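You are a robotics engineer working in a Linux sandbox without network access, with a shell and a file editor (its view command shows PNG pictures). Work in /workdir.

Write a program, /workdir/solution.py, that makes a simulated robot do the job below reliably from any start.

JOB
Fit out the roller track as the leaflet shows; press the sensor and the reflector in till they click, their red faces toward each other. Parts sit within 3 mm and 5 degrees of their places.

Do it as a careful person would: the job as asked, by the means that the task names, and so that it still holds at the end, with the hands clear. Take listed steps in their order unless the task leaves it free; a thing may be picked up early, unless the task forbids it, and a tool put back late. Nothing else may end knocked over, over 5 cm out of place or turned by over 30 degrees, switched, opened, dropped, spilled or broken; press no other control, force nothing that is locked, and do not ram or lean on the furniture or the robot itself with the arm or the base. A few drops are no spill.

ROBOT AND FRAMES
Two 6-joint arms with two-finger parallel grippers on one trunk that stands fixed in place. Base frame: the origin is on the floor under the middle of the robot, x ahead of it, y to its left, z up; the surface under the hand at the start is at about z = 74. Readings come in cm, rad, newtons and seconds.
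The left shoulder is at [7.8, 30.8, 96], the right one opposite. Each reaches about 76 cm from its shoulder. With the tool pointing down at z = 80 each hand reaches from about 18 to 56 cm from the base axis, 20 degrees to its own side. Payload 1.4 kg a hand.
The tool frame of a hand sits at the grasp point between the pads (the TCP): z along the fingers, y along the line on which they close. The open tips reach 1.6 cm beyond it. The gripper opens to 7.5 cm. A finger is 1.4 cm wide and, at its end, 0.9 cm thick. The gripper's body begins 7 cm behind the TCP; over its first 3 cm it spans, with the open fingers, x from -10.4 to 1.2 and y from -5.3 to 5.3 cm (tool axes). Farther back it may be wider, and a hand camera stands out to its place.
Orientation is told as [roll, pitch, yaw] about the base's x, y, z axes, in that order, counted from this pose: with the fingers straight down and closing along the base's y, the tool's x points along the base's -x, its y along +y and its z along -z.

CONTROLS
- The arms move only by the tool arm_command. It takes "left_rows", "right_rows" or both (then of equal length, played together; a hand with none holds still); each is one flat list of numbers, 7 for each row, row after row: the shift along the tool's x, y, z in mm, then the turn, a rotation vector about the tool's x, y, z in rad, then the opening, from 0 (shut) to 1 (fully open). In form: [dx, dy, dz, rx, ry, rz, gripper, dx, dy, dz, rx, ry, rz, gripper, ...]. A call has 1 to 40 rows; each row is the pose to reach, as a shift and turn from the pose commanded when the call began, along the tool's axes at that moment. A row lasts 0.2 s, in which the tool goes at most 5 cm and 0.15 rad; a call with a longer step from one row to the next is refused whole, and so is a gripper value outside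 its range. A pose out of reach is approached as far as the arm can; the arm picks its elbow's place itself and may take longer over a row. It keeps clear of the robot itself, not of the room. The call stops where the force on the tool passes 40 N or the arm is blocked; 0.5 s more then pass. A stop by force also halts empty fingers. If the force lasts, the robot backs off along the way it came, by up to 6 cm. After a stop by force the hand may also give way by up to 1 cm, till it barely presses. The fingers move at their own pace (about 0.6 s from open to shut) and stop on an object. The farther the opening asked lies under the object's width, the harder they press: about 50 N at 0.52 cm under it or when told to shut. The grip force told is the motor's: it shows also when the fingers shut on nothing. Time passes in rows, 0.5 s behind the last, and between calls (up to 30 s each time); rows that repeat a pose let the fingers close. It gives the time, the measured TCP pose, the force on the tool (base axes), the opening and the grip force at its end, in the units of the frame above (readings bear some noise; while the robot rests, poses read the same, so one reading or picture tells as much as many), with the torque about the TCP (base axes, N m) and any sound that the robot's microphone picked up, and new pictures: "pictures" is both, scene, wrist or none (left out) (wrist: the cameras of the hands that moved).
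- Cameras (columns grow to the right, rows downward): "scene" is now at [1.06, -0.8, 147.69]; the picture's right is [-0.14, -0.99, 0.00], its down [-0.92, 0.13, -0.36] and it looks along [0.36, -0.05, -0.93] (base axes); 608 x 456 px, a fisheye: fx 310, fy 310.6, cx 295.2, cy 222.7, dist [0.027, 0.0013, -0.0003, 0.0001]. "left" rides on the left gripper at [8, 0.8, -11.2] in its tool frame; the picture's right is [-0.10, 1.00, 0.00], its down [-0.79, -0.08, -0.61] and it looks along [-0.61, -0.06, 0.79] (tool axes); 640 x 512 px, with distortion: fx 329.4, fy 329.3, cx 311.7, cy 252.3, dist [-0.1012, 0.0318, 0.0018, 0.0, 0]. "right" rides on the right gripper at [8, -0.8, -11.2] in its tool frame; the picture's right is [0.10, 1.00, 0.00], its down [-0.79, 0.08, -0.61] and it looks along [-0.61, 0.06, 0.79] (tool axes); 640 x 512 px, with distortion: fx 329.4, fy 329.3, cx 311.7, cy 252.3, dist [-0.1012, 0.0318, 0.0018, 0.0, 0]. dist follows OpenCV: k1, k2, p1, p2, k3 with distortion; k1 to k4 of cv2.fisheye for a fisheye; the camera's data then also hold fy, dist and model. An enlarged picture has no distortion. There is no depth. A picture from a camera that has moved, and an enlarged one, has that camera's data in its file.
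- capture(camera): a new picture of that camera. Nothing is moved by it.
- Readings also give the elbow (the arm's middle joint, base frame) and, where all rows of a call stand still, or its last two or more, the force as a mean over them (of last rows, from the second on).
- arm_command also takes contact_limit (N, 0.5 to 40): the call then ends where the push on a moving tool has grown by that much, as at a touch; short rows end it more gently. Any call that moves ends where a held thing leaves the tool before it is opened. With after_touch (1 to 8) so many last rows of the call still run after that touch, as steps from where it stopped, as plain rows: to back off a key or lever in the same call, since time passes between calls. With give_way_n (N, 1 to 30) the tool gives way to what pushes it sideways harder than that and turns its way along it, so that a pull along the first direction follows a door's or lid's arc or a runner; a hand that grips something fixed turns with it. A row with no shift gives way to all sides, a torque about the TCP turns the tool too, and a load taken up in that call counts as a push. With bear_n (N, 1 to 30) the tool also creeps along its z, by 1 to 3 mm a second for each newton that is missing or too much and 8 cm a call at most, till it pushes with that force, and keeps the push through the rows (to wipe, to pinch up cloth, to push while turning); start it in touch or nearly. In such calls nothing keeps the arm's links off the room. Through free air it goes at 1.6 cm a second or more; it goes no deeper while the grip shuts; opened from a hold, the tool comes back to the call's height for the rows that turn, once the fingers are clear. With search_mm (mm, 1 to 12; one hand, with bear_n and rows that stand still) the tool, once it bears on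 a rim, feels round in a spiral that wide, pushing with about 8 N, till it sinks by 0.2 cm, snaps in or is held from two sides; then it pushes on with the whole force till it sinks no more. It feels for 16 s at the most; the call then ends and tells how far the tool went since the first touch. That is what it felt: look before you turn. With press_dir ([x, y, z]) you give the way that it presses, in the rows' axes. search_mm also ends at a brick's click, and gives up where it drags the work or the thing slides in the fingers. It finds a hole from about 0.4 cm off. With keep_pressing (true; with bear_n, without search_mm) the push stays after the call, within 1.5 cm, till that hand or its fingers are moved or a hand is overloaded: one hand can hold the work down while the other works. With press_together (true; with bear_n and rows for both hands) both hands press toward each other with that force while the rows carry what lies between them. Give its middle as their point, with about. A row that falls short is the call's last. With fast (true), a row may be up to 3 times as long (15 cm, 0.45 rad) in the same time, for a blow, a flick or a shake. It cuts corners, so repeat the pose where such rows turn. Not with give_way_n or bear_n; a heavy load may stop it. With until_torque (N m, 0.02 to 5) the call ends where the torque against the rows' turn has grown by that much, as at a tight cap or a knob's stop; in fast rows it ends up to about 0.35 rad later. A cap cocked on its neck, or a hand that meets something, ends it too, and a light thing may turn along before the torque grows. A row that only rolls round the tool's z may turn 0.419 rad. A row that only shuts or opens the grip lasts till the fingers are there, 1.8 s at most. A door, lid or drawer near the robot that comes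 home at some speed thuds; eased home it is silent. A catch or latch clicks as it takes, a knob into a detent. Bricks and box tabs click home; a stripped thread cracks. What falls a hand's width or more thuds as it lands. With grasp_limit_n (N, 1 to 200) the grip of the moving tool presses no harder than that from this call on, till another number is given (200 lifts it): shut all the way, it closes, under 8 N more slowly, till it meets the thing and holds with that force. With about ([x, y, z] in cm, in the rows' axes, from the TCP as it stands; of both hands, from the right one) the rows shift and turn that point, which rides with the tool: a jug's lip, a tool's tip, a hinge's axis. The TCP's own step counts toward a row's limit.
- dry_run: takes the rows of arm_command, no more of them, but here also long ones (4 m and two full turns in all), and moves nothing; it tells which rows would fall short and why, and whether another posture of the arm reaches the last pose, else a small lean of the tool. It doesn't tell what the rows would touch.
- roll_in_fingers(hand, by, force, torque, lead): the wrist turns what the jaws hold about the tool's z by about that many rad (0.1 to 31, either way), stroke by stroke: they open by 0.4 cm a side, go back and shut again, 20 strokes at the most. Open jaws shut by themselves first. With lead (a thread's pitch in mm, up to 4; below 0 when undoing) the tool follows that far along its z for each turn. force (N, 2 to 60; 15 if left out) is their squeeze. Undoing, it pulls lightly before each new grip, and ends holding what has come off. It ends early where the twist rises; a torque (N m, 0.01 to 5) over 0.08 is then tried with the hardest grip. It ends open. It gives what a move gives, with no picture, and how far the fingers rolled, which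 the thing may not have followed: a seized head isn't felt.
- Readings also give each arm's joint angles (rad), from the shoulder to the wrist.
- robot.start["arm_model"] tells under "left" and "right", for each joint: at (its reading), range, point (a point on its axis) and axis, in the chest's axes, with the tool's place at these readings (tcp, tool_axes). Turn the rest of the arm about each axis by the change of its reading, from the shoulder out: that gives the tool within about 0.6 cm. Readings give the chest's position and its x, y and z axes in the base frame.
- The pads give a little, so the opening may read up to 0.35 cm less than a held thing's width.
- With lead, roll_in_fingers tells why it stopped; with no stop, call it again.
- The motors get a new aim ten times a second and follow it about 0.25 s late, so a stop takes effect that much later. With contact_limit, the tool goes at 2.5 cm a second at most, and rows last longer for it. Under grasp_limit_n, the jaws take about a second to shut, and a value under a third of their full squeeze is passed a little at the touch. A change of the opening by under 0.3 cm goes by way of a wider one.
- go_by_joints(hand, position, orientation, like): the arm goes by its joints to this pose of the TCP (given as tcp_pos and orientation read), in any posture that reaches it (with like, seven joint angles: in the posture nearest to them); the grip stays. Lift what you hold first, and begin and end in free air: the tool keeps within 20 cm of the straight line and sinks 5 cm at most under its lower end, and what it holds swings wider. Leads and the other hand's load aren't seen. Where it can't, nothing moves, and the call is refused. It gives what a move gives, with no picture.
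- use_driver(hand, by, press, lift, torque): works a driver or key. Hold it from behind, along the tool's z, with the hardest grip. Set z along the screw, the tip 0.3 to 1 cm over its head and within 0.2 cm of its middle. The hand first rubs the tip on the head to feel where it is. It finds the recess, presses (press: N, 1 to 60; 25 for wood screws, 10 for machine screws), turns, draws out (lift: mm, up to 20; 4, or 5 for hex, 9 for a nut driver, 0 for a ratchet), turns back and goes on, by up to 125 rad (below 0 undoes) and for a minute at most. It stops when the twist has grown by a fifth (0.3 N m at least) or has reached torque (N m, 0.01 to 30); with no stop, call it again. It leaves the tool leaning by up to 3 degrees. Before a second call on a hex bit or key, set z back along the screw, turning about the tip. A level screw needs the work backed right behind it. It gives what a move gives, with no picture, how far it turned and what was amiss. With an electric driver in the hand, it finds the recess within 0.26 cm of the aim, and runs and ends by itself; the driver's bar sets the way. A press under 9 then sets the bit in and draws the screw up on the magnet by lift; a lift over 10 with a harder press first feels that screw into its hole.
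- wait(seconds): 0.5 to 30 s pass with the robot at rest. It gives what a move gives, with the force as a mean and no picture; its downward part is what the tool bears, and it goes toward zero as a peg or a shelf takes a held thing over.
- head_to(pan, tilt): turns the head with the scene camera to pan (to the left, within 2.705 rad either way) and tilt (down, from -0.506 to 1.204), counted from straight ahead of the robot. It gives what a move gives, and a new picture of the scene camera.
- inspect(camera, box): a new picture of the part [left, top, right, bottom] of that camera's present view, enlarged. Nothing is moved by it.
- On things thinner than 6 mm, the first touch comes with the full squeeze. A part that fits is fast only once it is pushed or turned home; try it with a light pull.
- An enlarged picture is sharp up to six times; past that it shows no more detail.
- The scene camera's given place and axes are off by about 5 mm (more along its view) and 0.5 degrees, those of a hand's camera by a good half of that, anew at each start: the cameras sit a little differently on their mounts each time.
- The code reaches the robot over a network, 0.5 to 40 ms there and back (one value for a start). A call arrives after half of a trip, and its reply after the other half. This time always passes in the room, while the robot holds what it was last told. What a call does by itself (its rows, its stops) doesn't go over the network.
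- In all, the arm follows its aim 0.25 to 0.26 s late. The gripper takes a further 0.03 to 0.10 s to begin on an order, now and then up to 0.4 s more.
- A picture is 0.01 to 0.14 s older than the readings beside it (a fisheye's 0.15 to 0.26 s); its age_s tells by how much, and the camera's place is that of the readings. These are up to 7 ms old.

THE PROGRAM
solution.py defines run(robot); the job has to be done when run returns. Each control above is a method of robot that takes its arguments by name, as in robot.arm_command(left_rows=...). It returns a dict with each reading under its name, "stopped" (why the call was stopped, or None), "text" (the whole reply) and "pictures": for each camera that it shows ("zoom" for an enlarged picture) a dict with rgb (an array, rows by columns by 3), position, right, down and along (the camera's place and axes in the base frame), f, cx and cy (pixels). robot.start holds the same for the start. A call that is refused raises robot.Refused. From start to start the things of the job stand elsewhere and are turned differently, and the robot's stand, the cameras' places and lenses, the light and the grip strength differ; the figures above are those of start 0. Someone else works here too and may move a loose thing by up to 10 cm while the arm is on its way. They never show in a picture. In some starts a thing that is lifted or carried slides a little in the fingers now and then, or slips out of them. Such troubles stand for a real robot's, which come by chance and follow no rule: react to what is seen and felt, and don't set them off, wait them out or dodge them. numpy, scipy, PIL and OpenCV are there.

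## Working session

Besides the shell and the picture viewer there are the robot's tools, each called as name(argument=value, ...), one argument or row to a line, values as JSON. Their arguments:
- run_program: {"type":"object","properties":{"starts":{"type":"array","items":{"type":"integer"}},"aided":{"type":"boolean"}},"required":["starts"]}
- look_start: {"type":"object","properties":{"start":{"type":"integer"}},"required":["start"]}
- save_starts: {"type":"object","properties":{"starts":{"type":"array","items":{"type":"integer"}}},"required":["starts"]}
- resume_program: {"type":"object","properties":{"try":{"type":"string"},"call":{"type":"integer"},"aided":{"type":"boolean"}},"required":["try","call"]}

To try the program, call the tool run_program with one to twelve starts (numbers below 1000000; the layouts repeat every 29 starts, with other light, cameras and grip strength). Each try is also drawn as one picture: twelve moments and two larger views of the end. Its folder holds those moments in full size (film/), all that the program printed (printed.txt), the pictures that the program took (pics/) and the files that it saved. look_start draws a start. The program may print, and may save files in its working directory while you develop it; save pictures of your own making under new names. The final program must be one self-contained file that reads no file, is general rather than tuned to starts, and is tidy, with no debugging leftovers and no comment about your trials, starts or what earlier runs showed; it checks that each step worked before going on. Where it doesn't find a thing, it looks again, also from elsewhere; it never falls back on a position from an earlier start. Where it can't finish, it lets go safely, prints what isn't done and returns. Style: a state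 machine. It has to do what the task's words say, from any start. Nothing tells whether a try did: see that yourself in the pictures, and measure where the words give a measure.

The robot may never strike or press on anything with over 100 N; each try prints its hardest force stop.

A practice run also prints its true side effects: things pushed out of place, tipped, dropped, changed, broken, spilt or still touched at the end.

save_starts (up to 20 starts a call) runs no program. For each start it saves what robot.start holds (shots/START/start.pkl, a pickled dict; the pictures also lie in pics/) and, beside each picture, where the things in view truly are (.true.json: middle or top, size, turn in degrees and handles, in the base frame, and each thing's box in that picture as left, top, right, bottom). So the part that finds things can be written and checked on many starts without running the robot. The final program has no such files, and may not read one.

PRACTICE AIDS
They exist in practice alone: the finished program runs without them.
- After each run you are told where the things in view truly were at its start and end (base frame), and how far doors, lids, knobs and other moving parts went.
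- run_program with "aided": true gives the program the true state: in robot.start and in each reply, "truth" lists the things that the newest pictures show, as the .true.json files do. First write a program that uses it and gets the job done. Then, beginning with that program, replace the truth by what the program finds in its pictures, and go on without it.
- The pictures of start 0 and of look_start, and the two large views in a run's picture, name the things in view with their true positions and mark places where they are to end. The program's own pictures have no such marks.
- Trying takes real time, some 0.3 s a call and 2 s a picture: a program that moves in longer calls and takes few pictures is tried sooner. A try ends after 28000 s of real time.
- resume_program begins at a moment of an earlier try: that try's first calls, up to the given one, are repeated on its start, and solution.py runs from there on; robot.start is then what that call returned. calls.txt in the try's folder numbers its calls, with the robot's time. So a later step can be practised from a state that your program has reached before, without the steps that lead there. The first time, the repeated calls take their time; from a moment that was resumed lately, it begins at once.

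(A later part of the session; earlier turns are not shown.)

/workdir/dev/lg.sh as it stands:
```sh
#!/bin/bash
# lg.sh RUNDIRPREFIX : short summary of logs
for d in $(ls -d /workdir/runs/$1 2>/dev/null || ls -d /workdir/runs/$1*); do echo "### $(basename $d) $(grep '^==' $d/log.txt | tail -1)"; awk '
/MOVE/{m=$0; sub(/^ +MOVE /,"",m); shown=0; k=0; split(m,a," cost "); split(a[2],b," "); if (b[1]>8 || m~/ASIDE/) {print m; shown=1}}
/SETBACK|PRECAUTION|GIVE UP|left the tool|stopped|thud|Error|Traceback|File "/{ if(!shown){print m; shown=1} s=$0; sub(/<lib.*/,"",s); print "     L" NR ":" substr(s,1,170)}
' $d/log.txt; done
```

run_program(
  starts=[58,59,61,62,63,64,67,68,69,70,71,72],
)

```text
start 58: the program ran to its end; ended at 1086 s after 577 calls; force stops 0; side effects: none; picture: runs/033_start58/film.png
truly, at the start (base frame, cm): steel roller middle [35.5, 14.8, 75.7], turned -90.0 degrees; steel roller middle [35.5, 35.0, 75.1], turned -111.0 degrees; brake roller middle [47.5, 32.6, 75.6], turned 32.0 degrees; steel roller middle [41.7, -4.2, 75.9], turned 169.0 degrees; steel roller middle [57.3, 14.8, 75.4], turned -73.0 degrees; brake roller middle [26.7, 8.6, 75.1], turned 3.0 degrees; steel roller middle [48.6, 16.1, 75.7], turned -11.0 degrees; side guide middle [43.8, -38.7, 74.9], turned 0.0 degrees; side guide middle [40.9, -43.8, 74.9], turned 0.0 degrees; end stop middle [49.7, -49.8, 77.6], turned -90.0 degrees; light sensor middle [37.9, -34.4, 76.1], turned -129.0 degrees; reflector middle [49.0, -32.8, 76.4], turned 150.0 degrees; leaflet middle [62.5, -11.7, 87.3], turned -91.0 degrees
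truly, at the end (base frame, cm): steel roller middle [39.8, -22.0, 78.5], turned -90.0 degrees; steel roller middle [39.7, 1.9, 78.5], turned -90.0 degrees; brake roller middle [39.7, -6.0, 78.5], turned 90.0 degrees; steel roller middle [39.6, -10.0, 78.5], turned 90.0 degrees; steel roller middle [39.8, -2.0, 78.5], turned -90.0 degrees; brake roller middle [39.7, -18.0, 78.5], turned -90.0 degrees; steel roller middle [39.8, -14.0, 78.5], turned 90.0 degrees; side guide middle [44.9, -10.0, 80.4], turned 90.0 degrees; side guide middle [34.5, -10.0, 80.4], turned 90.0 degrees; end stop middle [39.8, -25.6, 79.8], turned -90.0 degrees; light sensor middle [32.0, -22.0, 81.5], turned -90.0 degrees; reflector middle [47.0, -22.0, 81.8], turned -90.0 degrees; solenoid valve middle [13.5, -75.0, 76.3], turned -90.0 degrees; blanking block middle [23.5, -75.0, 75.7], turned -90.0 degrees; solenoid valve middle [13.5, -83.0, 76.3], turned -90.0 degrees; pallet box middle [35.5, 56.0, 75.8], turned -90.0 degrees
The roller track is fitted out.

start 59: the program ran to its end; ended at 1134 s after 615 calls; force stops 0; side effects: none; picture: runs/033_start59/film.png
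truly, at the start (base frame, cm): steel roller middle [45.3, 7.2, 75.9], turned -160.0 degrees; steel roller middle [60.6, 34.5, 75.5], turned -110.0 degrees; brake roller middle [40.2, 55.9, 75.1], turned 97.0 degrees; steel roller middle [47.1, 34.2, 75.7], turned -28.0 degrees; steel roller middle [69.7, 45.0, 75.1], turned 122.0 degrees; brake roller middle [32.2, 12.3, 75.1], turned -7.0 degrees; steel roller middle [55.0, 42.1, 75.7], turned 89.0 degrees; side guide middle [45.8, -16.5, 74.9], turned 0.0 degrees; side guide middle [51.4, -21.7, 74.9], turned 0.0 degrees; end stop middle [54.7, -29.8, 77.6], turned -90.0 degrees; light sensor middle [50.6, -12.1, 76.1], turned -94.0 degrees; reflector middle [43.7, -6.1, 77.2], turned 30.0 degrees; blanking block middle [28.5, -55.0, 75.7], turned -90.0 degrees; solenoid valve middle [18.5, -55.0, 76.3], turned -90.0 degrees; solenoid valve middle [38.5, -59.0, 76.3], turned -90.0 degrees; solenoid valve middle [28.5, -63.0, 76.3], turned -90.0 degrees
truly, at the end (base frame, cm): steel roller middle [44.7, 21.9, 78.5], turned -90.0 degrees; steel roller middle [44.8, 9.9, 78.5], turned -90.0 degrees; brake roller middle [44.8, 1.9, 78.5], turned 90.0 degrees; steel roller middle [44.8, 6.0, 78.5], turned -90.0 degrees; steel roller middle [44.8, 17.9, 78.5], turned 90.0 degrees; brake roller middle [44.8, 14.0, 78.5], turned 90.0 degrees; steel roller middle [44.8, -2.0, 78.5], turned 90.0 degrees; side guide middle [39.5, 10.0, 80.4], turned 90.0 degrees; side guide middle [49.9, 10.0, 80.4], turned 90.0 degrees; end stop middle [44.8, -5.6, 79.8], turned -90.0 degrees; light sensor middle [37.0, -2.0, 81.5], turned -90.0 degrees; reflector middle [52.0, -2.0, 81.8], turned -90.0 degrees; solenoid valve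 middle [18.5, -55.0, 76.3], turned -90.0 degrees; solenoid valve middle [18.5, -63.0, 76.3], turned -90.0 degrees; blanking block middle [28.5, -55.0, 75.7], turned -90.0 degrees; solenoid valve middle [28.5, -63.0, 76.3], turned -90.0 degrees
The roller track is fitted out.

start 61: the program ran to its end; ended at 1034 s after 571 calls; force stops 0; side effects: none; picture: runs/033_start61/film.png
truly, at the start (base frame, cm): steel roller middle [34.9, 2.8, 75.9], turned 15.0 degrees; steel roller middle [31.1, 43.1, 75.6], turned -176.0 degrees; brake roller middle [28.9, 19.3, 75.1], turned -72.0 degrees; steel roller middle [30.5, 34.4, 75.7], turned -90.0 degrees; steel roller middle [42.1, 41.6, 75.7], turned -172.0 degrees; brake roller middle [48.5, 15.9, 75.1], turned 174.0 degrees; side guide middle [41.6, -26.5, 74.9], turned 0.0 degrees; side guide middle [45.9, -32.1, 74.9], turned -172.0 degrees; end stop middle [44.7, -39.8, 77.6], turned -90.0 degrees; light sensor middle [52.5, -45.5, 76.1], turned -74.0 degrees; reflector middle [28.3, -45.2, 76.4], turned -80.0 degrees; blanking block middle [18.5, -65.0, 75.7], turned -90.0 degrees; solenoid valve middle [28.5, -69.0, 76.3], turned -90.0 degrees; solenoid valve middle [8.5, -65.0, 76.3], turned -90.0 degrees; solenoid valve middle [18.5, -73.0, 76.3], turned -90.0 degrees; pallet box middle [30.5, 55.6, 75.8], turned -90.0 degrees
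truly, at the end (base frame, cm): steel roller middle [34.8, -12.0, 78.5], turned 90.0 degrees; steel roller middle [34.7, 0.0, 78.5], turned 90.0 degrees; brake roller middle [34.6, 4.0, 78.5], turned -90.0 degrees; steel roller middle [34.7, 8.0, 78.5], turned -90.0 degrees; steel roller middle [34.7, 12.0, 78.5], turned -90.0 degrees; brake roller middle [34.7, -8.0, 78.5], turned 90.0 degrees; steel roller middle [34.6, -4.0, 78.5], turned -90.0 degrees; side guide middle [39.9, 0.1, 80.4], turned 90.0 degrees; side guide middle [29.5, 0.1, 80.4], turned -90.0 degrees; end stop middle [34.6, -15.6, 79.8], turned -90.0 degrees; light sensor middle [27.0, -12.0, 81.5], turned -90.0 degrees; reflector middle [42.0, -12.0, 81.8], turned -90.0 degrees; solenoid valve middle [8.5, -65.0, 76.3], turned -90.0 degrees; blanking block middle [18.5, -65.0, 75.7], turned -90.0 degrees; solenoid valve middle [8.5, -73.0, 76.3], turned -90.0 degrees; solenoid valve middle [18.5, -73.0, 76.3], turned -90.0 degrees
The roller track is fitted out.

start 62: the program ran to its end; ended at 1071 s after 578 calls; force stops 0; side effects: none; picture: runs/033_start62/film.png
truly, at the start (base frame, cm): steel roller middle [35.5, 24.8, 75.7], turned -90.0 degrees; steel roller middle [39.3, 43.2, 75.1], turned 92.0 degrees; brake roller middle [63.0, 33.3, 75.1], turned -155.0 degrees; steel roller middle [33.7, 16.4, 75.9], turned -77.0 degrees; steel roller middle [57.5, 42.5, 75.1], turned -99.0 degrees; brake roller middle [46.6, 21.5, 75.6], turned 0.0 degrees; steel roller middle [33.4, 47.3, 75.1], turned -88.0 degrees; side guide middle [42.9, -27.9, 74.9], turned 2.0 degrees; side guide middle [41.4, -32.5, 74.9], turned 1.0 degrees; end stop middle [49.7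, -39.8, 77.6], turned -90.0 degrees; light sensor middle [60.8, -42.6, 76.1], turned 161.0 degrees; reflector middle [50.9, -14.0, 76.4], turned -99.0 degrees; pallet box middle [35.5, 55.6, 75.8], turned -90.0 degrees; pallet box middle [35.5, 60.8, 75.8], turned -90.0 degrees; leaflet middle [63.6, -2.5, 87.3], turned -90.0 degrees; pallet box middle [35.5, 66.0, 75.8], turned -90.0 degrees
truly, at the end (base frame, cm): steel roller middle [39.7, -4.0, 78.5], turned -90.0 degrees; steel roller middle [39.6, 0.0, 78.5], turned 90.0 degrees; brake roller middle [39.7, 4.0, 78.5], turned -90.0 degrees; steel roller middle [39.6, -12.0, 78.5], turned 90.0 degrees; steel roller middle [39.8, 12.0, 78.5], turned -90.0 degrees; brake roller middle [39.7, -8.0, 78.5], turned 90.0 degrees; steel roller middle [39.7, 8.0, 78.5], turned -90.0 degrees; side guide middle [44.9, 0.1, 80.4], turned 90.0 degrees; side guide middle [34.5, 0.1, 80.4], turned 90.0 degrees; end stop middle [39.6, -15.6, 79.8], turned -90.0 degrees; light sensor middle [32.0, -12.0, 81.5], turned -91.0 degrees; reflector middle [47.0, -12.0, 81.8], turned -90.0 degrees; solenoid valve middle [13.5, -65.0, 76.3], turned -90.0 degrees; solenoid valve middle [13.5, -73.0, 76.3], turned -90.0 degrees; blanking block middle [23.5, -65.0, 75.7], turned -90.0 degrees; solenoid valve middle [23.5, -73.0, 76.3], turned -90.0 degrees
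The roller track is fitted out.

start 63: the program ran to its end; ended at 1249 s after 677 calls; force stops 0; side effects: none; picture: runs/033_start63/film.png
truly, at the start (base frame, cm): steel roller middle [36.2, 17.7, 75.8], turned 151.0 degrees; steel roller middle [26.3, 45.0, 75.1], turned 88.0 degrees; brake roller middle [51.9, 35.2, 75.4], turned -74.0 degrees; steel roller middle [30.5, 34.4, 75.7], turned -90.0 degrees; steel roller middle [48.3, 22.5, 75.7], turned 110.0 degrees; brake roller middle [35.9, 43.1, 75.6], turned 172.0 degrees; steel roller middle [33.6, 4.9, 75.9], turned 154.0 degrees; side guide middle [41.7, -27.4, 74.9], turned -4.0 degrees; side guide middle [50.5, -33.8, 74.9], turned -6.0 degrees; end stop middle [44.7, -39.8, 77.6], turned -90.0 degrees; light sensor middle [36.4, -10.7, 76.9], turned -79.0 degrees; reflector middle [34.3, -46.6, 76.4], turned -143.0 degrees; blanking block middle [18.5, -65.0, 75.7], turned -90.0 degrees; solenoid valve middle [28.5, -69.0, 76.3], turned -90.0 degrees; solenoid valve middle [8.5, -65.0, 76.3], turned -90.0 degrees; leaflet middle [56.4, -2.5, 87.3], turned -90.0 degrees
truly, at the end (base frame, cm): steel roller middle [34.7, 12.0, 78.5], turned 90.0 degrees; steel roller middle [34.6, 0.0, 78.5], turned 90.0 degrees; brake roller middle [34.6, -8.0, 78.5], turned -90.0 degrees; steel roller middle [34.6, -4.0, 78.5], turned -90.0 degrees; steel roller middle [34.7, 8.0, 78.5], turned 90.0 degrees; brake roller middle [34.7, 4.0, 78.5], turned 90.0 degrees; steel roller middle [34.8, -12.0, 78.5], turned -90.0 degrees; side guide middle [29.5, 0.1, 80.4], turned 90.0 degrees; side guide middle [39.9, 0.1, 80.4], turned 90.0 degrees; end stop middle [34.6, -15.5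, 79.8], turned -90.0 degrees; light sensor middle [27.0, -12.0, 81.5], turned -90.0 degrees; reflector middle [42.0, -12.0, 81.8], turned -90.0 degrees; solenoid valve middle [8.5, -65.0, 76.3], turned -90.0 degrees; blanking block middle [18.5, -65.0, 75.7], turned -90.0 degrees; solenoid valve middle [8.5, -73.0, 76.3], turned -90.0 degrees; solenoid valve middle [18.5, -73.0, 76.3], turned -90.0 degrees
Setback: the steel roller slipped out of the fingers.
The roller track is fitted out.

start 64: the program ran to its end; ended at 972 s after 534 calls; force stops 0; side effects: none; picture: runs/033_start64/film.png
truly, at the start (base frame, cm): steel roller middle [26.6, 14.7, 75.1], turned -176.0 degrees; steel roller middle [33.0, 48.4, 75.1], turned -110.0 degrees; brake roller middle [39.6, -5.4, 75.9], turned 152.0 degrees; steel roller middle [60.2, 28.5, 75.1], turned -11.0 degrees; steel roller middle [43.1, 43.6, 75.5], turned 139.0 degrees; brake roller middle [33.7, 31.8, 75.7], turned 1.0 degrees; steel roller middle [38.5, 19.8, 75.1], turned -89.0 degrees; side guide middle [50.7, -28.6, 74.9], turned 2.0 degrees; side guide middle [42.0, -34.1, 74.9], turned 4.0 degrees; end stop middle [49.7, -39.8, 77.6], turned -90.0 degrees; light sensor middle [28.6, -42.5, 76.1], turned 31.0 degrees; reflector middle [31.2, -28.5, 76.4], turned 113.0 degrees; leaflet middle [62.6, -3.1, 87.3], turned -89.0 degrees; pallet box middle [35.5, 55.6, 75.8], turned -90.0 degrees
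truly, at the end (base frame, cm): steel roller middle [39.8, -12.0, 78.5], turned 90.0 degrees; steel roller middle [39.8, 8.0, 78.5], turned -90.0 degrees; brake roller middle [39.8, -8.0, 78.5], turned 90.0 degrees; steel roller middle [39.8, 12.0, 78.5], turned 90.0 degrees; steel roller middle [39.7, -4.0, 78.5], turned 90.0 degrees; brake roller middle [39.8, 4.0, 78.5], turned 90.0 degrees; steel roller middle [39.6, 0.0, 78.5], turned -90.0 degrees; side guide middle [44.9, 0.1, 80.4], turned 90.0 degrees; side guide middle [34.5, 0.1, 80.4], turned 90.0 degrees; end stop middle [39.7, -15.5, 79.8], turned -90.0 degrees; light sensor middle [32.0, -12.0, 81.5], turned -91.0 degrees; reflector middle [47.0, -12.0, 81.8], turned -90.0 degrees; solenoid valve middle [13.5, -65.0, 76.3], turned -90.0 degrees; solenoid valve middle [13.5, -73.0, 76.3], turned -90.0 degrees; blanking block middle [23.5, -65.0, 75.7], turned -90.0 degrees; solenoid valve middle [23.5, -73.0, 76.3], turned -90.0 degrees
The roller track is fitted out.

start 67: the program ran to its end; ended at 1022 s after 568 calls; force stops 0; side effects: none; picture: runs/033_start67/film.png
truly, at the start (base frame, cm): steel roller middle [30.7, 29.5, 75.4], turned 160.0 degrees; steel roller middle [37.1, 55.8, 75.1], turned -76.0 degrees; brake roller middle [55.6, 39.0, 75.5], turned 81.0 degrees; steel roller middle [62.5, 32.8, 75.1], turned -71.0 degrees; steel roller middle [45.4, 30.9, 75.6], turned -29.0 degrees; brake roller middle [52.0, 49.4, 75.8], turned -74.0 degrees; steel roller middle [47.9, 44.4, 75.7], turned -90.0 degrees; side guide middle [43.7, -17.2, 74.9], turned 0.0 degrees; side guide middle [47.3, -24.4, 74.9], turned -180.0 degrees; end stop middle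 [49.7, -29.8, 77.6], turned -90.0 degrees; light sensor middle [42.2, -6.7, 76.9], turned -41.0 degrees; reflector middle [49.2, -20.6, 76.4], turned -165.0 degrees; blanking block middle [23.5, -55.0, 75.7], turned -90.0 degrees; solenoid valve middle [33.5, -59.0, 76.3], turned -90.0 degrees; solenoid valve middle [23.5, -63.0, 76.3], turned -90.0 degrees; pallet box middle [35.5, 65.6, 75.8], turned -90.0 degrees
truly, at the end (base frame, cm): steel roller middle [39.6, 9.9, 78.5], turned 90.0 degrees; steel roller middle [39.8, 21.9, 78.5], turned -90.0 degrees; brake roller middle [39.7, 2.0, 78.5], turned 90.0 degrees; steel roller middle [39.8, 18.0, 78.5], turned -90.0 degrees; steel roller middle [39.6, 6.0, 78.5], turned -90.0 degrees; brake roller middle [39.7, 14.0, 78.5], turned -90.0 degrees; steel roller middle [39.8, -2.0, 78.5], turned -90.0 degrees; side guide middle [34.5, 10.0, 80.4], turned 90.0 degrees; side guide middle [44.9, 10.0, 80.4], turned -90.0 degrees; end stop middle [39.7, -5.6, 79.8], turned -90.0 degrees; light sensor middle [32.0, -2.0, 81.5], turned -90.0 degrees; reflector middle [47.0, -2.0, 81.8], turned -90.0 degrees; solenoid valve middle [13.5, -55.0, 76.3], turned -90.0 degrees; solenoid valve middle [13.5, -63.0, 76.3], turned -90.0 degrees; blanking block middle [23.5, -55.0, 75.7], turned -90.0 degrees; solenoid valve middle [23.5, -63.0, 76.3], turned -90.0 degrees
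The roller track is fitted out.

start 68: the program ran to its end; ended at 1006 s after 542 calls; force stops 0; side effects: none; picture: runs/033_start68/film.png
truly, at the start (base frame, cm): steel roller middle [49.0, 24.7, 75.7], turned -80.0 degrees; steel roller middle [45.9, 19.8, 75.1], turned -106.0 degrees; brake roller middle [55.2, 3.0, 75.1], turned -6.0 degrees; steel roller middle [67.2, 30.1, 75.1], turned -174.0 degrees; steel roller middle [63.1, 42.8, 75.1], turned 25.0 degrees; brake roller middle [31.9, 35.7, 75.1], turned -8.0 degrees; steel roller middle [49.6, 44.4, 75.1], turned 102.0 degrees; side guide middle [47.4, -25.6, 74.9], turned -1.0 degrees; side guide middle [56.3, -32.5, 74.9], turned -2.0 degrees; end stop middle [54.7, -39.8, 77.6], turned -90.0 degrees; light sensor middle [32.8, -34.2, 76.1], turned 85.0 degrees; reflector middle [47.4, -21.9, 76.4], turned -162.0 degrees; blanking block middle [28.5, -65.0, 75.7], turned -90.0 degrees; solenoid valve middle [18.5, -65.0, 76.3], turned -90.0 degrees; solenoid valve middle [38.5, -69.0, 76.3], turned -90.0 degrees; pallet box middle [40.5, 55.6, 75.8], turned -90.0 degrees
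truly, at the end (base frame, cm): steel roller middle [44.7, -4.0, 78.5], turned -90.0 degrees; steel roller middle [44.8, -0.1, 78.5], turned -90.0 degrees; brake roller middle [44.7, -8.0, 78.5], turned 90.0 degrees; steel roller middle [44.8, -12.0, 78.5], turned -90.0 degrees; steel roller middle [44.6, 7.9, 78.5], turned -90.0 degrees; brake roller middle [44.7, 4.0, 78.5], turned -90.0 degrees; steel roller middle [44.7, 12.0, 78.5], turned 90.0 degrees; side guide middle [39.5, 0.0, 80.4], turned 90.0 degrees; side guide middle [49.9, 0.0, 80.4], turned 90.0 degrees; end stop middle [44.8, -15.6, 79.8], turned -90.0 degrees; light sensor middle [37.0, -12.0, 81.5], turned -90.0 degrees; reflector middle [52.0, -12.0, 81.8], turned -90.0 degrees; solenoid valve middle [18.5, -65.0, 76.3], turned -90.0 degrees; solenoid valve middle [18.5, -73.0, 76.3], turned -90.0 degrees; blanking block middle [28.5, -65.0, 75.7], turned -90.0 degrees; solenoid valve middle [28.5, -73.0, 76.3], turned -90.0 degrees
The roller track is fitted out.

start 69: the program ran to its end; ended at 1071 s after 587 calls; force stops 0; side effects: none; picture: runs/033_start69/film.png
truly, at the start (base frame, cm): steel roller middle [42.7, 1.4, 75.9], turned 162.0 degrees; steel roller middle [52.6, 20.8, 75.8], turned 7.0 degrees; brake roller middle [42.7, 20.1, 75.1], turned -79.0 degrees; steel roller middle [40.5, 34.4, 75.7], turned -90.0 degrees; steel roller middle [66.5, 23.6, 75.1], turned 118.0 degrees; brake roller middle [40.5, 29.6, 75.7], turned -90.0 degrees; steel roller middle [31.7, 46.5, 75.1], turned -42.0 degrees; side guide middle [48.7, -27.2, 74.9], turned 0.0 degrees; side guide middle [57.5, -34.4, 74.9], turned 0.0 degrees; end stop middle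 [54.7, -39.8, 77.6], turned -90.0 degrees; light sensor middle [55.3, -21.7, 76.1], turned 115.0 degrees; reflector middle [55.0, -46.0, 76.4], turned -110.0 degrees; blanking block middle [28.5, -65.0, 75.7], turned -90.0 degrees; solenoid valve middle [38.5, -69.0, 76.3], turned -90.0 degrees; solenoid valve middle [28.5, -73.0, 76.3], turned -90.0 degrees; pallet box middle [40.5, 55.6, 75.8], turned -90.0 degrees
truly, at the end (base frame, cm): steel roller middle [44.6, -11.9, 78.5], turned 90.0 degrees; steel roller middle [44.8, -4.0, 78.5], turned 90.0 degrees; brake roller middle [44.7, -8.0, 78.5], turned -90.0 degrees; steel roller middle [44.7, 0.0, 78.5], turned -90.0 degrees; steel roller middle [44.8, 8.0, 78.5], turned 90.0 degrees; brake roller middle [44.6, 4.0, 78.5], turned -90.0 degrees; steel roller middle [44.7, 12.0, 78.5], turned -90.0 degrees; side guide middle [39.5, 0.0, 80.4], turned 90.0 degrees; side guide middle [49.9, 0.1, 80.4], turned 90.0 degrees; end stop middle [44.6, -15.5, 79.8], turned -90.0 degrees; light sensor middle [37.0, -12.0, 81.5], turned -90.0 degrees; reflector middle [52.0, -12.0, 81.8], turned -90.0 degrees; solenoid valve middle [18.5, -65.0, 76.3], turned -90.0 degrees; solenoid valve middle [18.5, -73.0, 76.3], turned -90.0 degrees; blanking block middle [28.5, -65.0, 75.7], turned -90.0 degrees; solenoid valve middle [28.5, -73.0, 76.3], turned -90.0 degrees
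The roller track is fitted out.

start 70: the program ran to its end; ended at 1168 s after 655 calls; force stops 0; side effects: none; picture: runs/033_start70/film.png
truly, at the start (base frame, cm): steel roller middle [50.4, 5.9, 75.1], turned -180.0 degrees; steel roller middle [35.5, 29.2, 75.7], turned -90.0 degrees; brake roller middle [26.5, 7.3, 75.1], turned -177.0 degrees; steel roller middle [42.0, 35.5, 75.1], turned 65.0 degrees; steel roller middle [37.4, 10.0, 75.4], turned 62.0 degrees; brake roller middle [62.0, 15.6, 75.1], turned -130.0 degrees; steel roller middle [47.9, 24.4, 75.7], turned -90.0 degrees; side guide middle [44.7, -36.9, 74.9], turned -3.0 degrees; side guide middle [49.5, -42.8, 74.9], turned 2.0 degrees; end stop middle [49.7, -49.8, 77.6], turned -90.0 degrees; light sensor middle [61.1, -50.1, 76.1], turned 53.0 degrees; reflector middle [32.1, -42.4, 76.4], turned -68.0 degrees; leaflet middle [63.6, -12.5, 87.3], turned -90.0 degrees; pallet box middle [35.5, 45.6, 75.8], turned -90.0 degrees
truly, at the end (base frame, cm): steel roller middle [39.7, -14.0, 78.5], turned -90.0 degrees; steel roller middle [39.8, -2.0, 78.5], turned -90.0 degrees; brake roller middle [39.7, -18.0, 78.5], turned 90.0 degrees; steel roller middle [39.7, -10.0, 78.5], turned 90.0 degrees; steel roller middle [39.9, -22.0, 78.5], turned 90.0 degrees; brake roller middle [39.7, -6.0, 78.5], turned -90.0 degrees; steel roller middle [39.7, 2.0, 78.5], turned -90.0 degrees; side guide middle [44.9, -10.0, 80.4], turned 90.0 degrees; side guide middle [34.5, -10.0, 80.4], turned 90.0 degrees; end stop middle [39.6, -25.6, 79.8], turned -90.0 degrees; light sensor middle [32.0, -22.0, 81.5], turned -90.0 degrees; reflector middle [47.0, -22.0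, 81.8], turned -90.0 degrees; solenoid valve middle [13.5, -75.0, 76.3], turned -90.0 degrees; blanking block middle [23.5, -75.0, 75.7], turned -90.0 degrees; solenoid valve middle [13.5, -83.0, 76.3], turned -90.0 degrees; pallet box middle [35.5, 56.0, 75.8], turned -90.0 degrees
Setback: the sensor did not go in.
Setback: the sensor did not go in.
Setback: the sensor did not go in.
The roller track is fitted out.

start 71: the program ran to its end; ended at 1111 s after 620 calls; force stops 0; side effects: none; picture: runs/033_start71/film.png
truly, at the start (base frame, cm): steel roller middle [58.1, 32.4, 75.7], turned -78.0 degrees; steel roller middle [32.1, 26.6, 75.1], turned 171.0 degrees; brake roller middle [61.0, 40.7, 75.5], turned -89.0 degrees; steel roller middle [40.5, 34.4, 75.7], turned -90.0 degrees; steel roller middle [55.1, 19.4, 75.4], turned 24.0 degrees; brake roller middle [40.2, 42.9, 75.6], turned -144.0 degrees; steel roller middle [44.8, 10.6, 75.9], turned -146.0 degrees; side guide middle [51.2, -27.6, 74.9], turned -2.0 degrees; side guide middle [57.2, -33.4, 74.9], turned 2.0 degrees; end stop middle [54.7, -39.8, 77.6], turned -90.0 degrees; light sensor middle [33.8, -46.1, 76.1], turned -23.0 degrees; reflector middle [46.7, -46.2, 76.4], turned -93.0 degrees; blanking block middle [28.5, -65.0, 75.7], turned -90.0 degrees; solenoid valve middle [38.5, -69.0, 76.3], turned -90.0 degrees; solenoid valve middle [28.5, -73.0, 76.3], turned -90.0 degrees; pallet box middle [40.5, 55.6, 75.8], turned -90.0 degrees
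truly, at the end (base frame, cm): steel roller middle [44.8, 8.0, 78.5], turned -90.0 degrees; steel roller middle [44.9, -11.9, 78.5], turned 90.0 degrees; brake roller middle [44.6, -8.0, 78.5], turned -90.0 degrees; steel roller middle [44.8, 0.0, 78.5], turned -90.0 degrees; steel roller middle [44.8, 12.0, 78.5], turned 90.0 degrees; brake roller middle [44.7, 4.0, 78.5], turned -90.0 degrees; steel roller middle [44.8, -4.0, 78.5], turned -90.0 degrees; side guide middle [39.5, 0.1, 80.4], turned 90.0 degrees; side guide middle [49.9, 0.1, 80.4], turned 90.0 degrees; end stop middle [44.6, -15.6, 79.8], turned -90.0 degrees; light sensor middle [37.0, -12.0, 81.5], turned -90.0 degrees; reflector middle [52.0, -12.0, 81.8], turned -90.0 degrees; solenoid valve middle [18.5, -65.0, 76.3], turned -90.0 degrees; solenoid valve middle [18.5, -73.0, 76.3], turned -90.0 degrees; blanking block middle [28.5, -65.0, 75.7], turned -90.0 degrees; solenoid valve middle [28.5, -73.0, 76.3], turned -90.0 degrees
Setback: the steel roller did not go in.
Setback: the side guide is not where it was seen.
The roller track is fitted out.

start 72: the program ran to its end; ended at 1187 s after 645 calls; force stops 0; side effects: none; picture: runs/033_start72/film.png
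truly, at the start (base frame, cm): steel roller middle [47.1, 20.6, 75.1], turned 13.0 degrees; steel roller middle [23.2, 47.4, 75.1], turned 156.0 degrees; brake roller middle [46.7, 50.1, 75.1], turned -116.0 degrees; steel roller middle [36.4, 18.9, 75.9], turned 7.0 degrees; steel roller middle [38.2, 48.0, 75.6], turned 176.0 degrees; brake roller middle [57.7, 33.6, 75.1], turned 14.0 degrees; steel roller middle [36.5, 33.0, 75.7], turned 154.0 degrees; side guide middle [42.0, -22.2, 74.9], turned -1.0 degrees; side guide middle [40.2, -29.2, 74.9], turned 170.0 degrees; end stop middle [44.7, -34.8, 77.6], turned -90.0 degrees; light sensor middle [23.9, -19.3, 76.1], turned -4.0 degrees; reflector middle [56.7, -38.1, 76.4], turned -153.0 degrees; leaflet middle [59.0, 4.0, 87.3], turned -90.0 degrees
truly, at the end (base frame, cm): steel roller middle [34.8, 17.0, 78.5], turned 90.0 degrees; steel roller middle [34.8, 13.0, 78.5], turned 90.0 degrees; brake roller middle [34.6, -3.1, 78.5], turned -90.0 degrees; steel roller middle [34.7, 4.9, 78.5], turned -90.0 degrees; steel roller middle [34.9, 0.9, 78.5], turned 90.0 degrees; brake roller middle [34.7, 9.0, 78.5], turned 90.0 degrees; steel roller middle [34.8, -7.0, 78.5], turned 90.0 degrees; side guide middle [39.9, 5.0, 80.4], turned 90.0 degrees; side guide middle [29.5, 5.0, 80.4], turned -90.0 degrees; end stop middle [34.7, -10.6, 79.8], turned -90.0 degrees; light sensor middle [27.0, -7.0, 81.5], turned -90.0 degrees; reflector middle [42.0, -7.0, 81.8], turned -90.0 degrees; solenoid valve middle [8.5, -60.0, 76.3], turned -90.0 degrees; solenoid valve middle [8.5, -68.0, 76.3], turned -90.0 degrees; blanking block middle [18.5, -60.0, 75.7], turned -90.0 degrees; solenoid valve middle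 [18.5, -68.0, 76.3], turned -90.0 degrees
Setback: the steel roller slipped out of the fingers.
Setback: the steel roller slipped out of the fingers.
The roller track is fitted out.
```

```bash
cd /workdir && ls && wc -l src/*
```

```text
build.py
dev
pics
runs
shots
solution.py
src
start0
tools
   100 src/10_geometry.py
   220 src/20_shapes.py
   357 src/30_vision.py
   263 src/40_arm.py
    56 src/45_head.py
   331 src/50_bench.py
   291 src/60_plan.py
   498 src/70_job.py
    66 src/devlog.py
  2182 total
```

```bash
cd /workdir && dev/lg.sh '033_*' 2>&1 | head -120
```

```text
### 033_start58 == finish call 577 t 1085 real 1191
steel roller left from [2.0 7.1 1.9] to [-4.2 36.1 1.7] ASIDE cost 21.6 tilt 15/7 spin 13 pad [2.5 0.0] depth 1.40 gap 0.50/1.30
sensor right from [-1.5 -23.2 2.6] to [-7.4 -10.7 6.2] cost 0.1 tilt 0/0 spin 0 pad [0.0 0.0] depth 0.96 gap 1.30/0.80
     L826:  # PRECAUTION look at the reflector
### 033_start59 == finish call 615 t 1134 real 1246
steel roller left from [0.6 -1.5 1.9] to [-4.2 29.1 1.7] ASIDE cost 15.9 tilt 22/22 spin 0 pad [-1.6 0.0] depth 1.75 gap 0.50/1.30
reflector right from [-1.0 -14.8 3.7] to [1.3 -38.5 1.8] ASIDE cost -0.7 tilt 7/7 spin 0 pad [0.0 -0.1] depth 0.88 gap 1.30/0.80
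steel roller left from [25.1 36.4 1.1] to [0.0 9.3 4.5] cost 9.5 tilt 45/45 spin 0 pad [0.0 0.0] depth 1.40 gap 1.30/0.50
### 033_start61 == finish call 571 t 1034 real 1162
steel roller left from [0.2 4.1 1.9] to [16.3 47.0 1.1] ASIDE cost 11.5 tilt 22/22 spin 0 pad [0.0 0.0] depth 1.75 gap 0.80/1.30
brake roller left from [13.8 17.2 1.1] to [0.0 -6.7 4.5] cost 17.7 tilt 20/15 spin -13 pad [-1.6 0.0] depth 1.75 gap 0.25/1.30
sensor right from [18.1 -44.1 2.6] to [-7.4 -10.7 6.2] cost 0.3 tilt 7/7 spin 0 pad [0.0 0.0] depth 0.96 gap 1.30/0.80
     L817:  # PRECAUTION look at the reflector
### 033_start62 == finish call 578 t 1071 real 1178
steel roller left from [-0.4 44.5 1.1] to [0.0 1.3 4.5] cost 8.0 tilt 23/22 spin -6 pad [0.8 0.0] depth 1.40 gap 1.30/0.50
     L291:  # PRECAUTION ('new grip', 
steel roller left from [-0.5 44.6 1.1] to [0.0 1.3 4.5] cost 8.2 tilt 10/7 spin -6 pad [1.6 0.0] depth 1.40 gap 1.30/0.50
steel roller left from [-6.3 48.6 1.1] to [0.0 9.3 4.5] cost 8.8 tilt 10/7 spin 6 pad [-0.8 0.0] depth 1.10 gap 0.50/0.50
steel roller left from [-5.9 17.7 1.8] to [8.5 29.1 1.7] ASIDE cost 16.2 tilt 16/15 spin -6 pad [3.3 0.0] depth 1.25 gap 0.80/1.30
side guide right from [1.6 -31.3 1.0] to [5.2 1.3 6.4] cost 1.6 tilt 7/7 spin 0 pad [0.0 -4.2] depth 1.20 gap 1.30/1.30
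     L558:  # PRECAUTION ('seek', 
side guide right from [7.1 -33.8 1.1] to [-5.2 1.3 6.4] cost 2.8 tilt 5/7 spin -2 pad [0.0 -4.2] depth 1.35 gap 0.80/1.30
     L639:  # PRECAUTION ('new grip', 
### 033_start63 == finish call 677 t 1249 real 1387
steel roller left from [1.6 19.0 1.7] to [23.1 30.1 1.1] ASIDE cost 8.0 tilt 8/15 spin -6 pad [0.0 0.0] depth 1.10 gap 0.80/1.30
steel roller left from [-1.1 6.2 1.9] to [20.2 47.0 1.1] ASIDE cost 14.7 tilt 30/29 spin 0 pad [-0.8 0.0] depth 1.40 gap 0.50/1.30
sensor right from [2.1 -9.3 3.5] to [-4.0 -38.5 1.8] ASIDE cost 1.8 tilt 30/29 spin 0 pad [0.4 0.0] depth 2.07 gap 1.30/1.30
steel roller left from [23.2 29.6 1.1] to [0.0 13.3 4.5] cost 3.0 tilt 14/15 spin 0 pad [0.0 0.0] depth 1.10 gap 1.30/1.30
     L486:  c312 l n21  at[14.03 29.45 7.90] lag[-14.21 -16.15 5.37] w0.00 F[-8 -0 1] stopped in row 10 (left hand): the held thing left the tool; the commanded pose is now the mea
     L488:  # SETBACK the steel roller slipped out of the fingers
steel roller left from [13.8 23.9 1.4] to [0.0 9.3 4.5] cost 10.0 tilt 10/7 spin -6 pad [0.0 0.0] depth 1.55 gap 0.80/0.50
### 033_start64 == finish call 534 t 971 real 1024
steel roller left from [-6.8 49.8 1.0] to [0.0 9.3 4.5] cost 15.2 tilt 18/15 spin 13 pad [-2.5 0.0] depth 1.75 gap 1.30/0.50
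sensor right from [-11.3 -41.0 2.6] to [-7.4 -10.7 6.2] cost 5.8 tilt 14/15 spin 0 pad [0.0 0.9] depth 2.10 gap 1.30/1.30
     L763:  # PRECAUTION look at the reflector
### 033_start67 == finish call 568 t 1021 real 1166
sensor right from [2.7 -15.1 3.5] to [-4.0 -38.5 1.8] ASIDE cost 7.0 tilt 22/22 spin 0 pad [0.0 0.1] depth 2.45 gap 0.25/1.30
steel roller left from [22.9 24.0 1.1] to [0.0 9.3 4.5] cost 15.4 tilt 26/22 spin -13 pad [1.6 0.0] depth 1.75 gap 0.80/0.50
### 033_start68 == finish call 542 t 1005 real 1124
brake roller left from [10.5 4.3 1.1] to [0.0 -6.7 4.5] cost 17.5 tilt 30/29 spin 0 pad [0.0 0.0] depth 1.75 gap 0.12/1.30
steel roller left from [1.2 21.1 1.1] to [0.0 1.3 4.5] cost 8.6 tilt 16/15 spin 6 pad [-1.6 0.0] depth 1.40 gap 0.80/0.50
steel roller left from [18.4 44.1 1.1] to [0.0 9.3 4.5] cost 11.0 tilt 14/0 spin -13 pad [0.0 0.0] depth 1.55 gap 1.30/0.50
steel roller left from [22.5 31.4 1.1] to [0.0 -10.7 4.5] cost 22.5 tilt 29/22 spin 19 pad [-2.5 0.0] depth 1.75 gap 0.25/0.50
### 033_start69 == finish call 587 t 1071 real 1159
steel roller right from [-2.1 2.7 1.9] to [-8.1 -30.6 1.1] ASIDE cost 18.9 tilt 16/15 spin 6 pad [3.3 0.0] depth 1.25 gap 0.50/1.30
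steel roller left from [21.8 24.8 1.1] to [0.0 9.3 4.5] cost 19.2 tilt 26/22 spin -13 pad [-1.6 0.0] depth 1.55 gap 0.25/0.50
### 033_start70 == finish call 655 t 1168 real 1197
sensor right from [21.2 -38.6 2.6] to [-4.0 -38.5 1.8] ASIDE cost 1.0 tilt 30/29 spin 0 pad [-0.2 0.0] depth 1.01 gap 1.30/1.30
     L769:  # SETBACK the sensor did not go in
     L806:  # SETBACK the sensor did not go in
     L843:  # SETBACK the sensor did not go in
### 033_start71 == finish call 620 t 1111 real 1215
steel roller left from [0.1 11.9 1.9] to [4.6 47.0 1.1] ASIDE cost 14.6 tilt 22/22 spin 0 pad [0.0 0.0] depth 1.25 gap 0.25/0.80
steel roller right from [-12.6 27.9 1.1] to [0.0 -10.7 4.5] cost 7.7 tilt 37/37 spin -6 pad [0.0 0.0] depth 1.75 gap 1.30/0.50
     L543:  # SETBACK the steel roller did not go in
side guide right from [6.5 -26.3 1.0] to [-5.2 1.3 6.4] cost 2.6 tilt 7/7 spin 0 pad [0.0 -4.2] depth 1.20 gap 1.30/1.30
     L603:  # PRECAUTION ('seek', 
     L607:  # SETBACK the side guide is not where it was seen
### 033_start72 == finish call 645 t 1187 real 1311
steel roller left from [1.7 15.2 1.9] to [21.1 43.0 1.1] ASIDE cost 11.0 tilt 15/15 spin 0 pad [2.5 0.0] depth 1.10 gap 1.30/1.30
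steel roller left from [3.5 44.3 1.5] to [0.0 -10.7 4.5] cost 3.6 tilt 7/15 spin 0 pad [-0.0 0.0] depth 1.25 gap 1.30/0.50
     L244:  c163 l n22  at[9.28 25.61 10.15] lag[-9.65 -36.31 3.29] w0.02 F[1 1 0] stopped in row 10 (left hand): the held thing left the tool; the commanded pose is now the measur
     L246:  # SETBACK the steel roller slipped out of the fingers
steel roller left from [12.4 16.9 1.1] to [0.0 13.3 4.5] cost 6.0 tilt 15/15 spin 0 pad [-2.5 0.0] depth 1.25 gap 0.80/1.30
     L475:  # SETBACK the steel roller slipped out of the fingers
     L477:  c312 l n26  at[11.53 19.65 8.71] lag[-41.40 32.74 16.92] w0.00 F[-0 0 -2] stopped in row 1 (left hand): the held thing left the tool; the commanded pose is now the meas
steel roller left from [-11.5 43.7 1.1] to [0.0 9.3 4.5] cost 8.2 tilt 10/7 spin -6 pad [0.8 0.0] depth 1.25 gap 1.30/0.50
```

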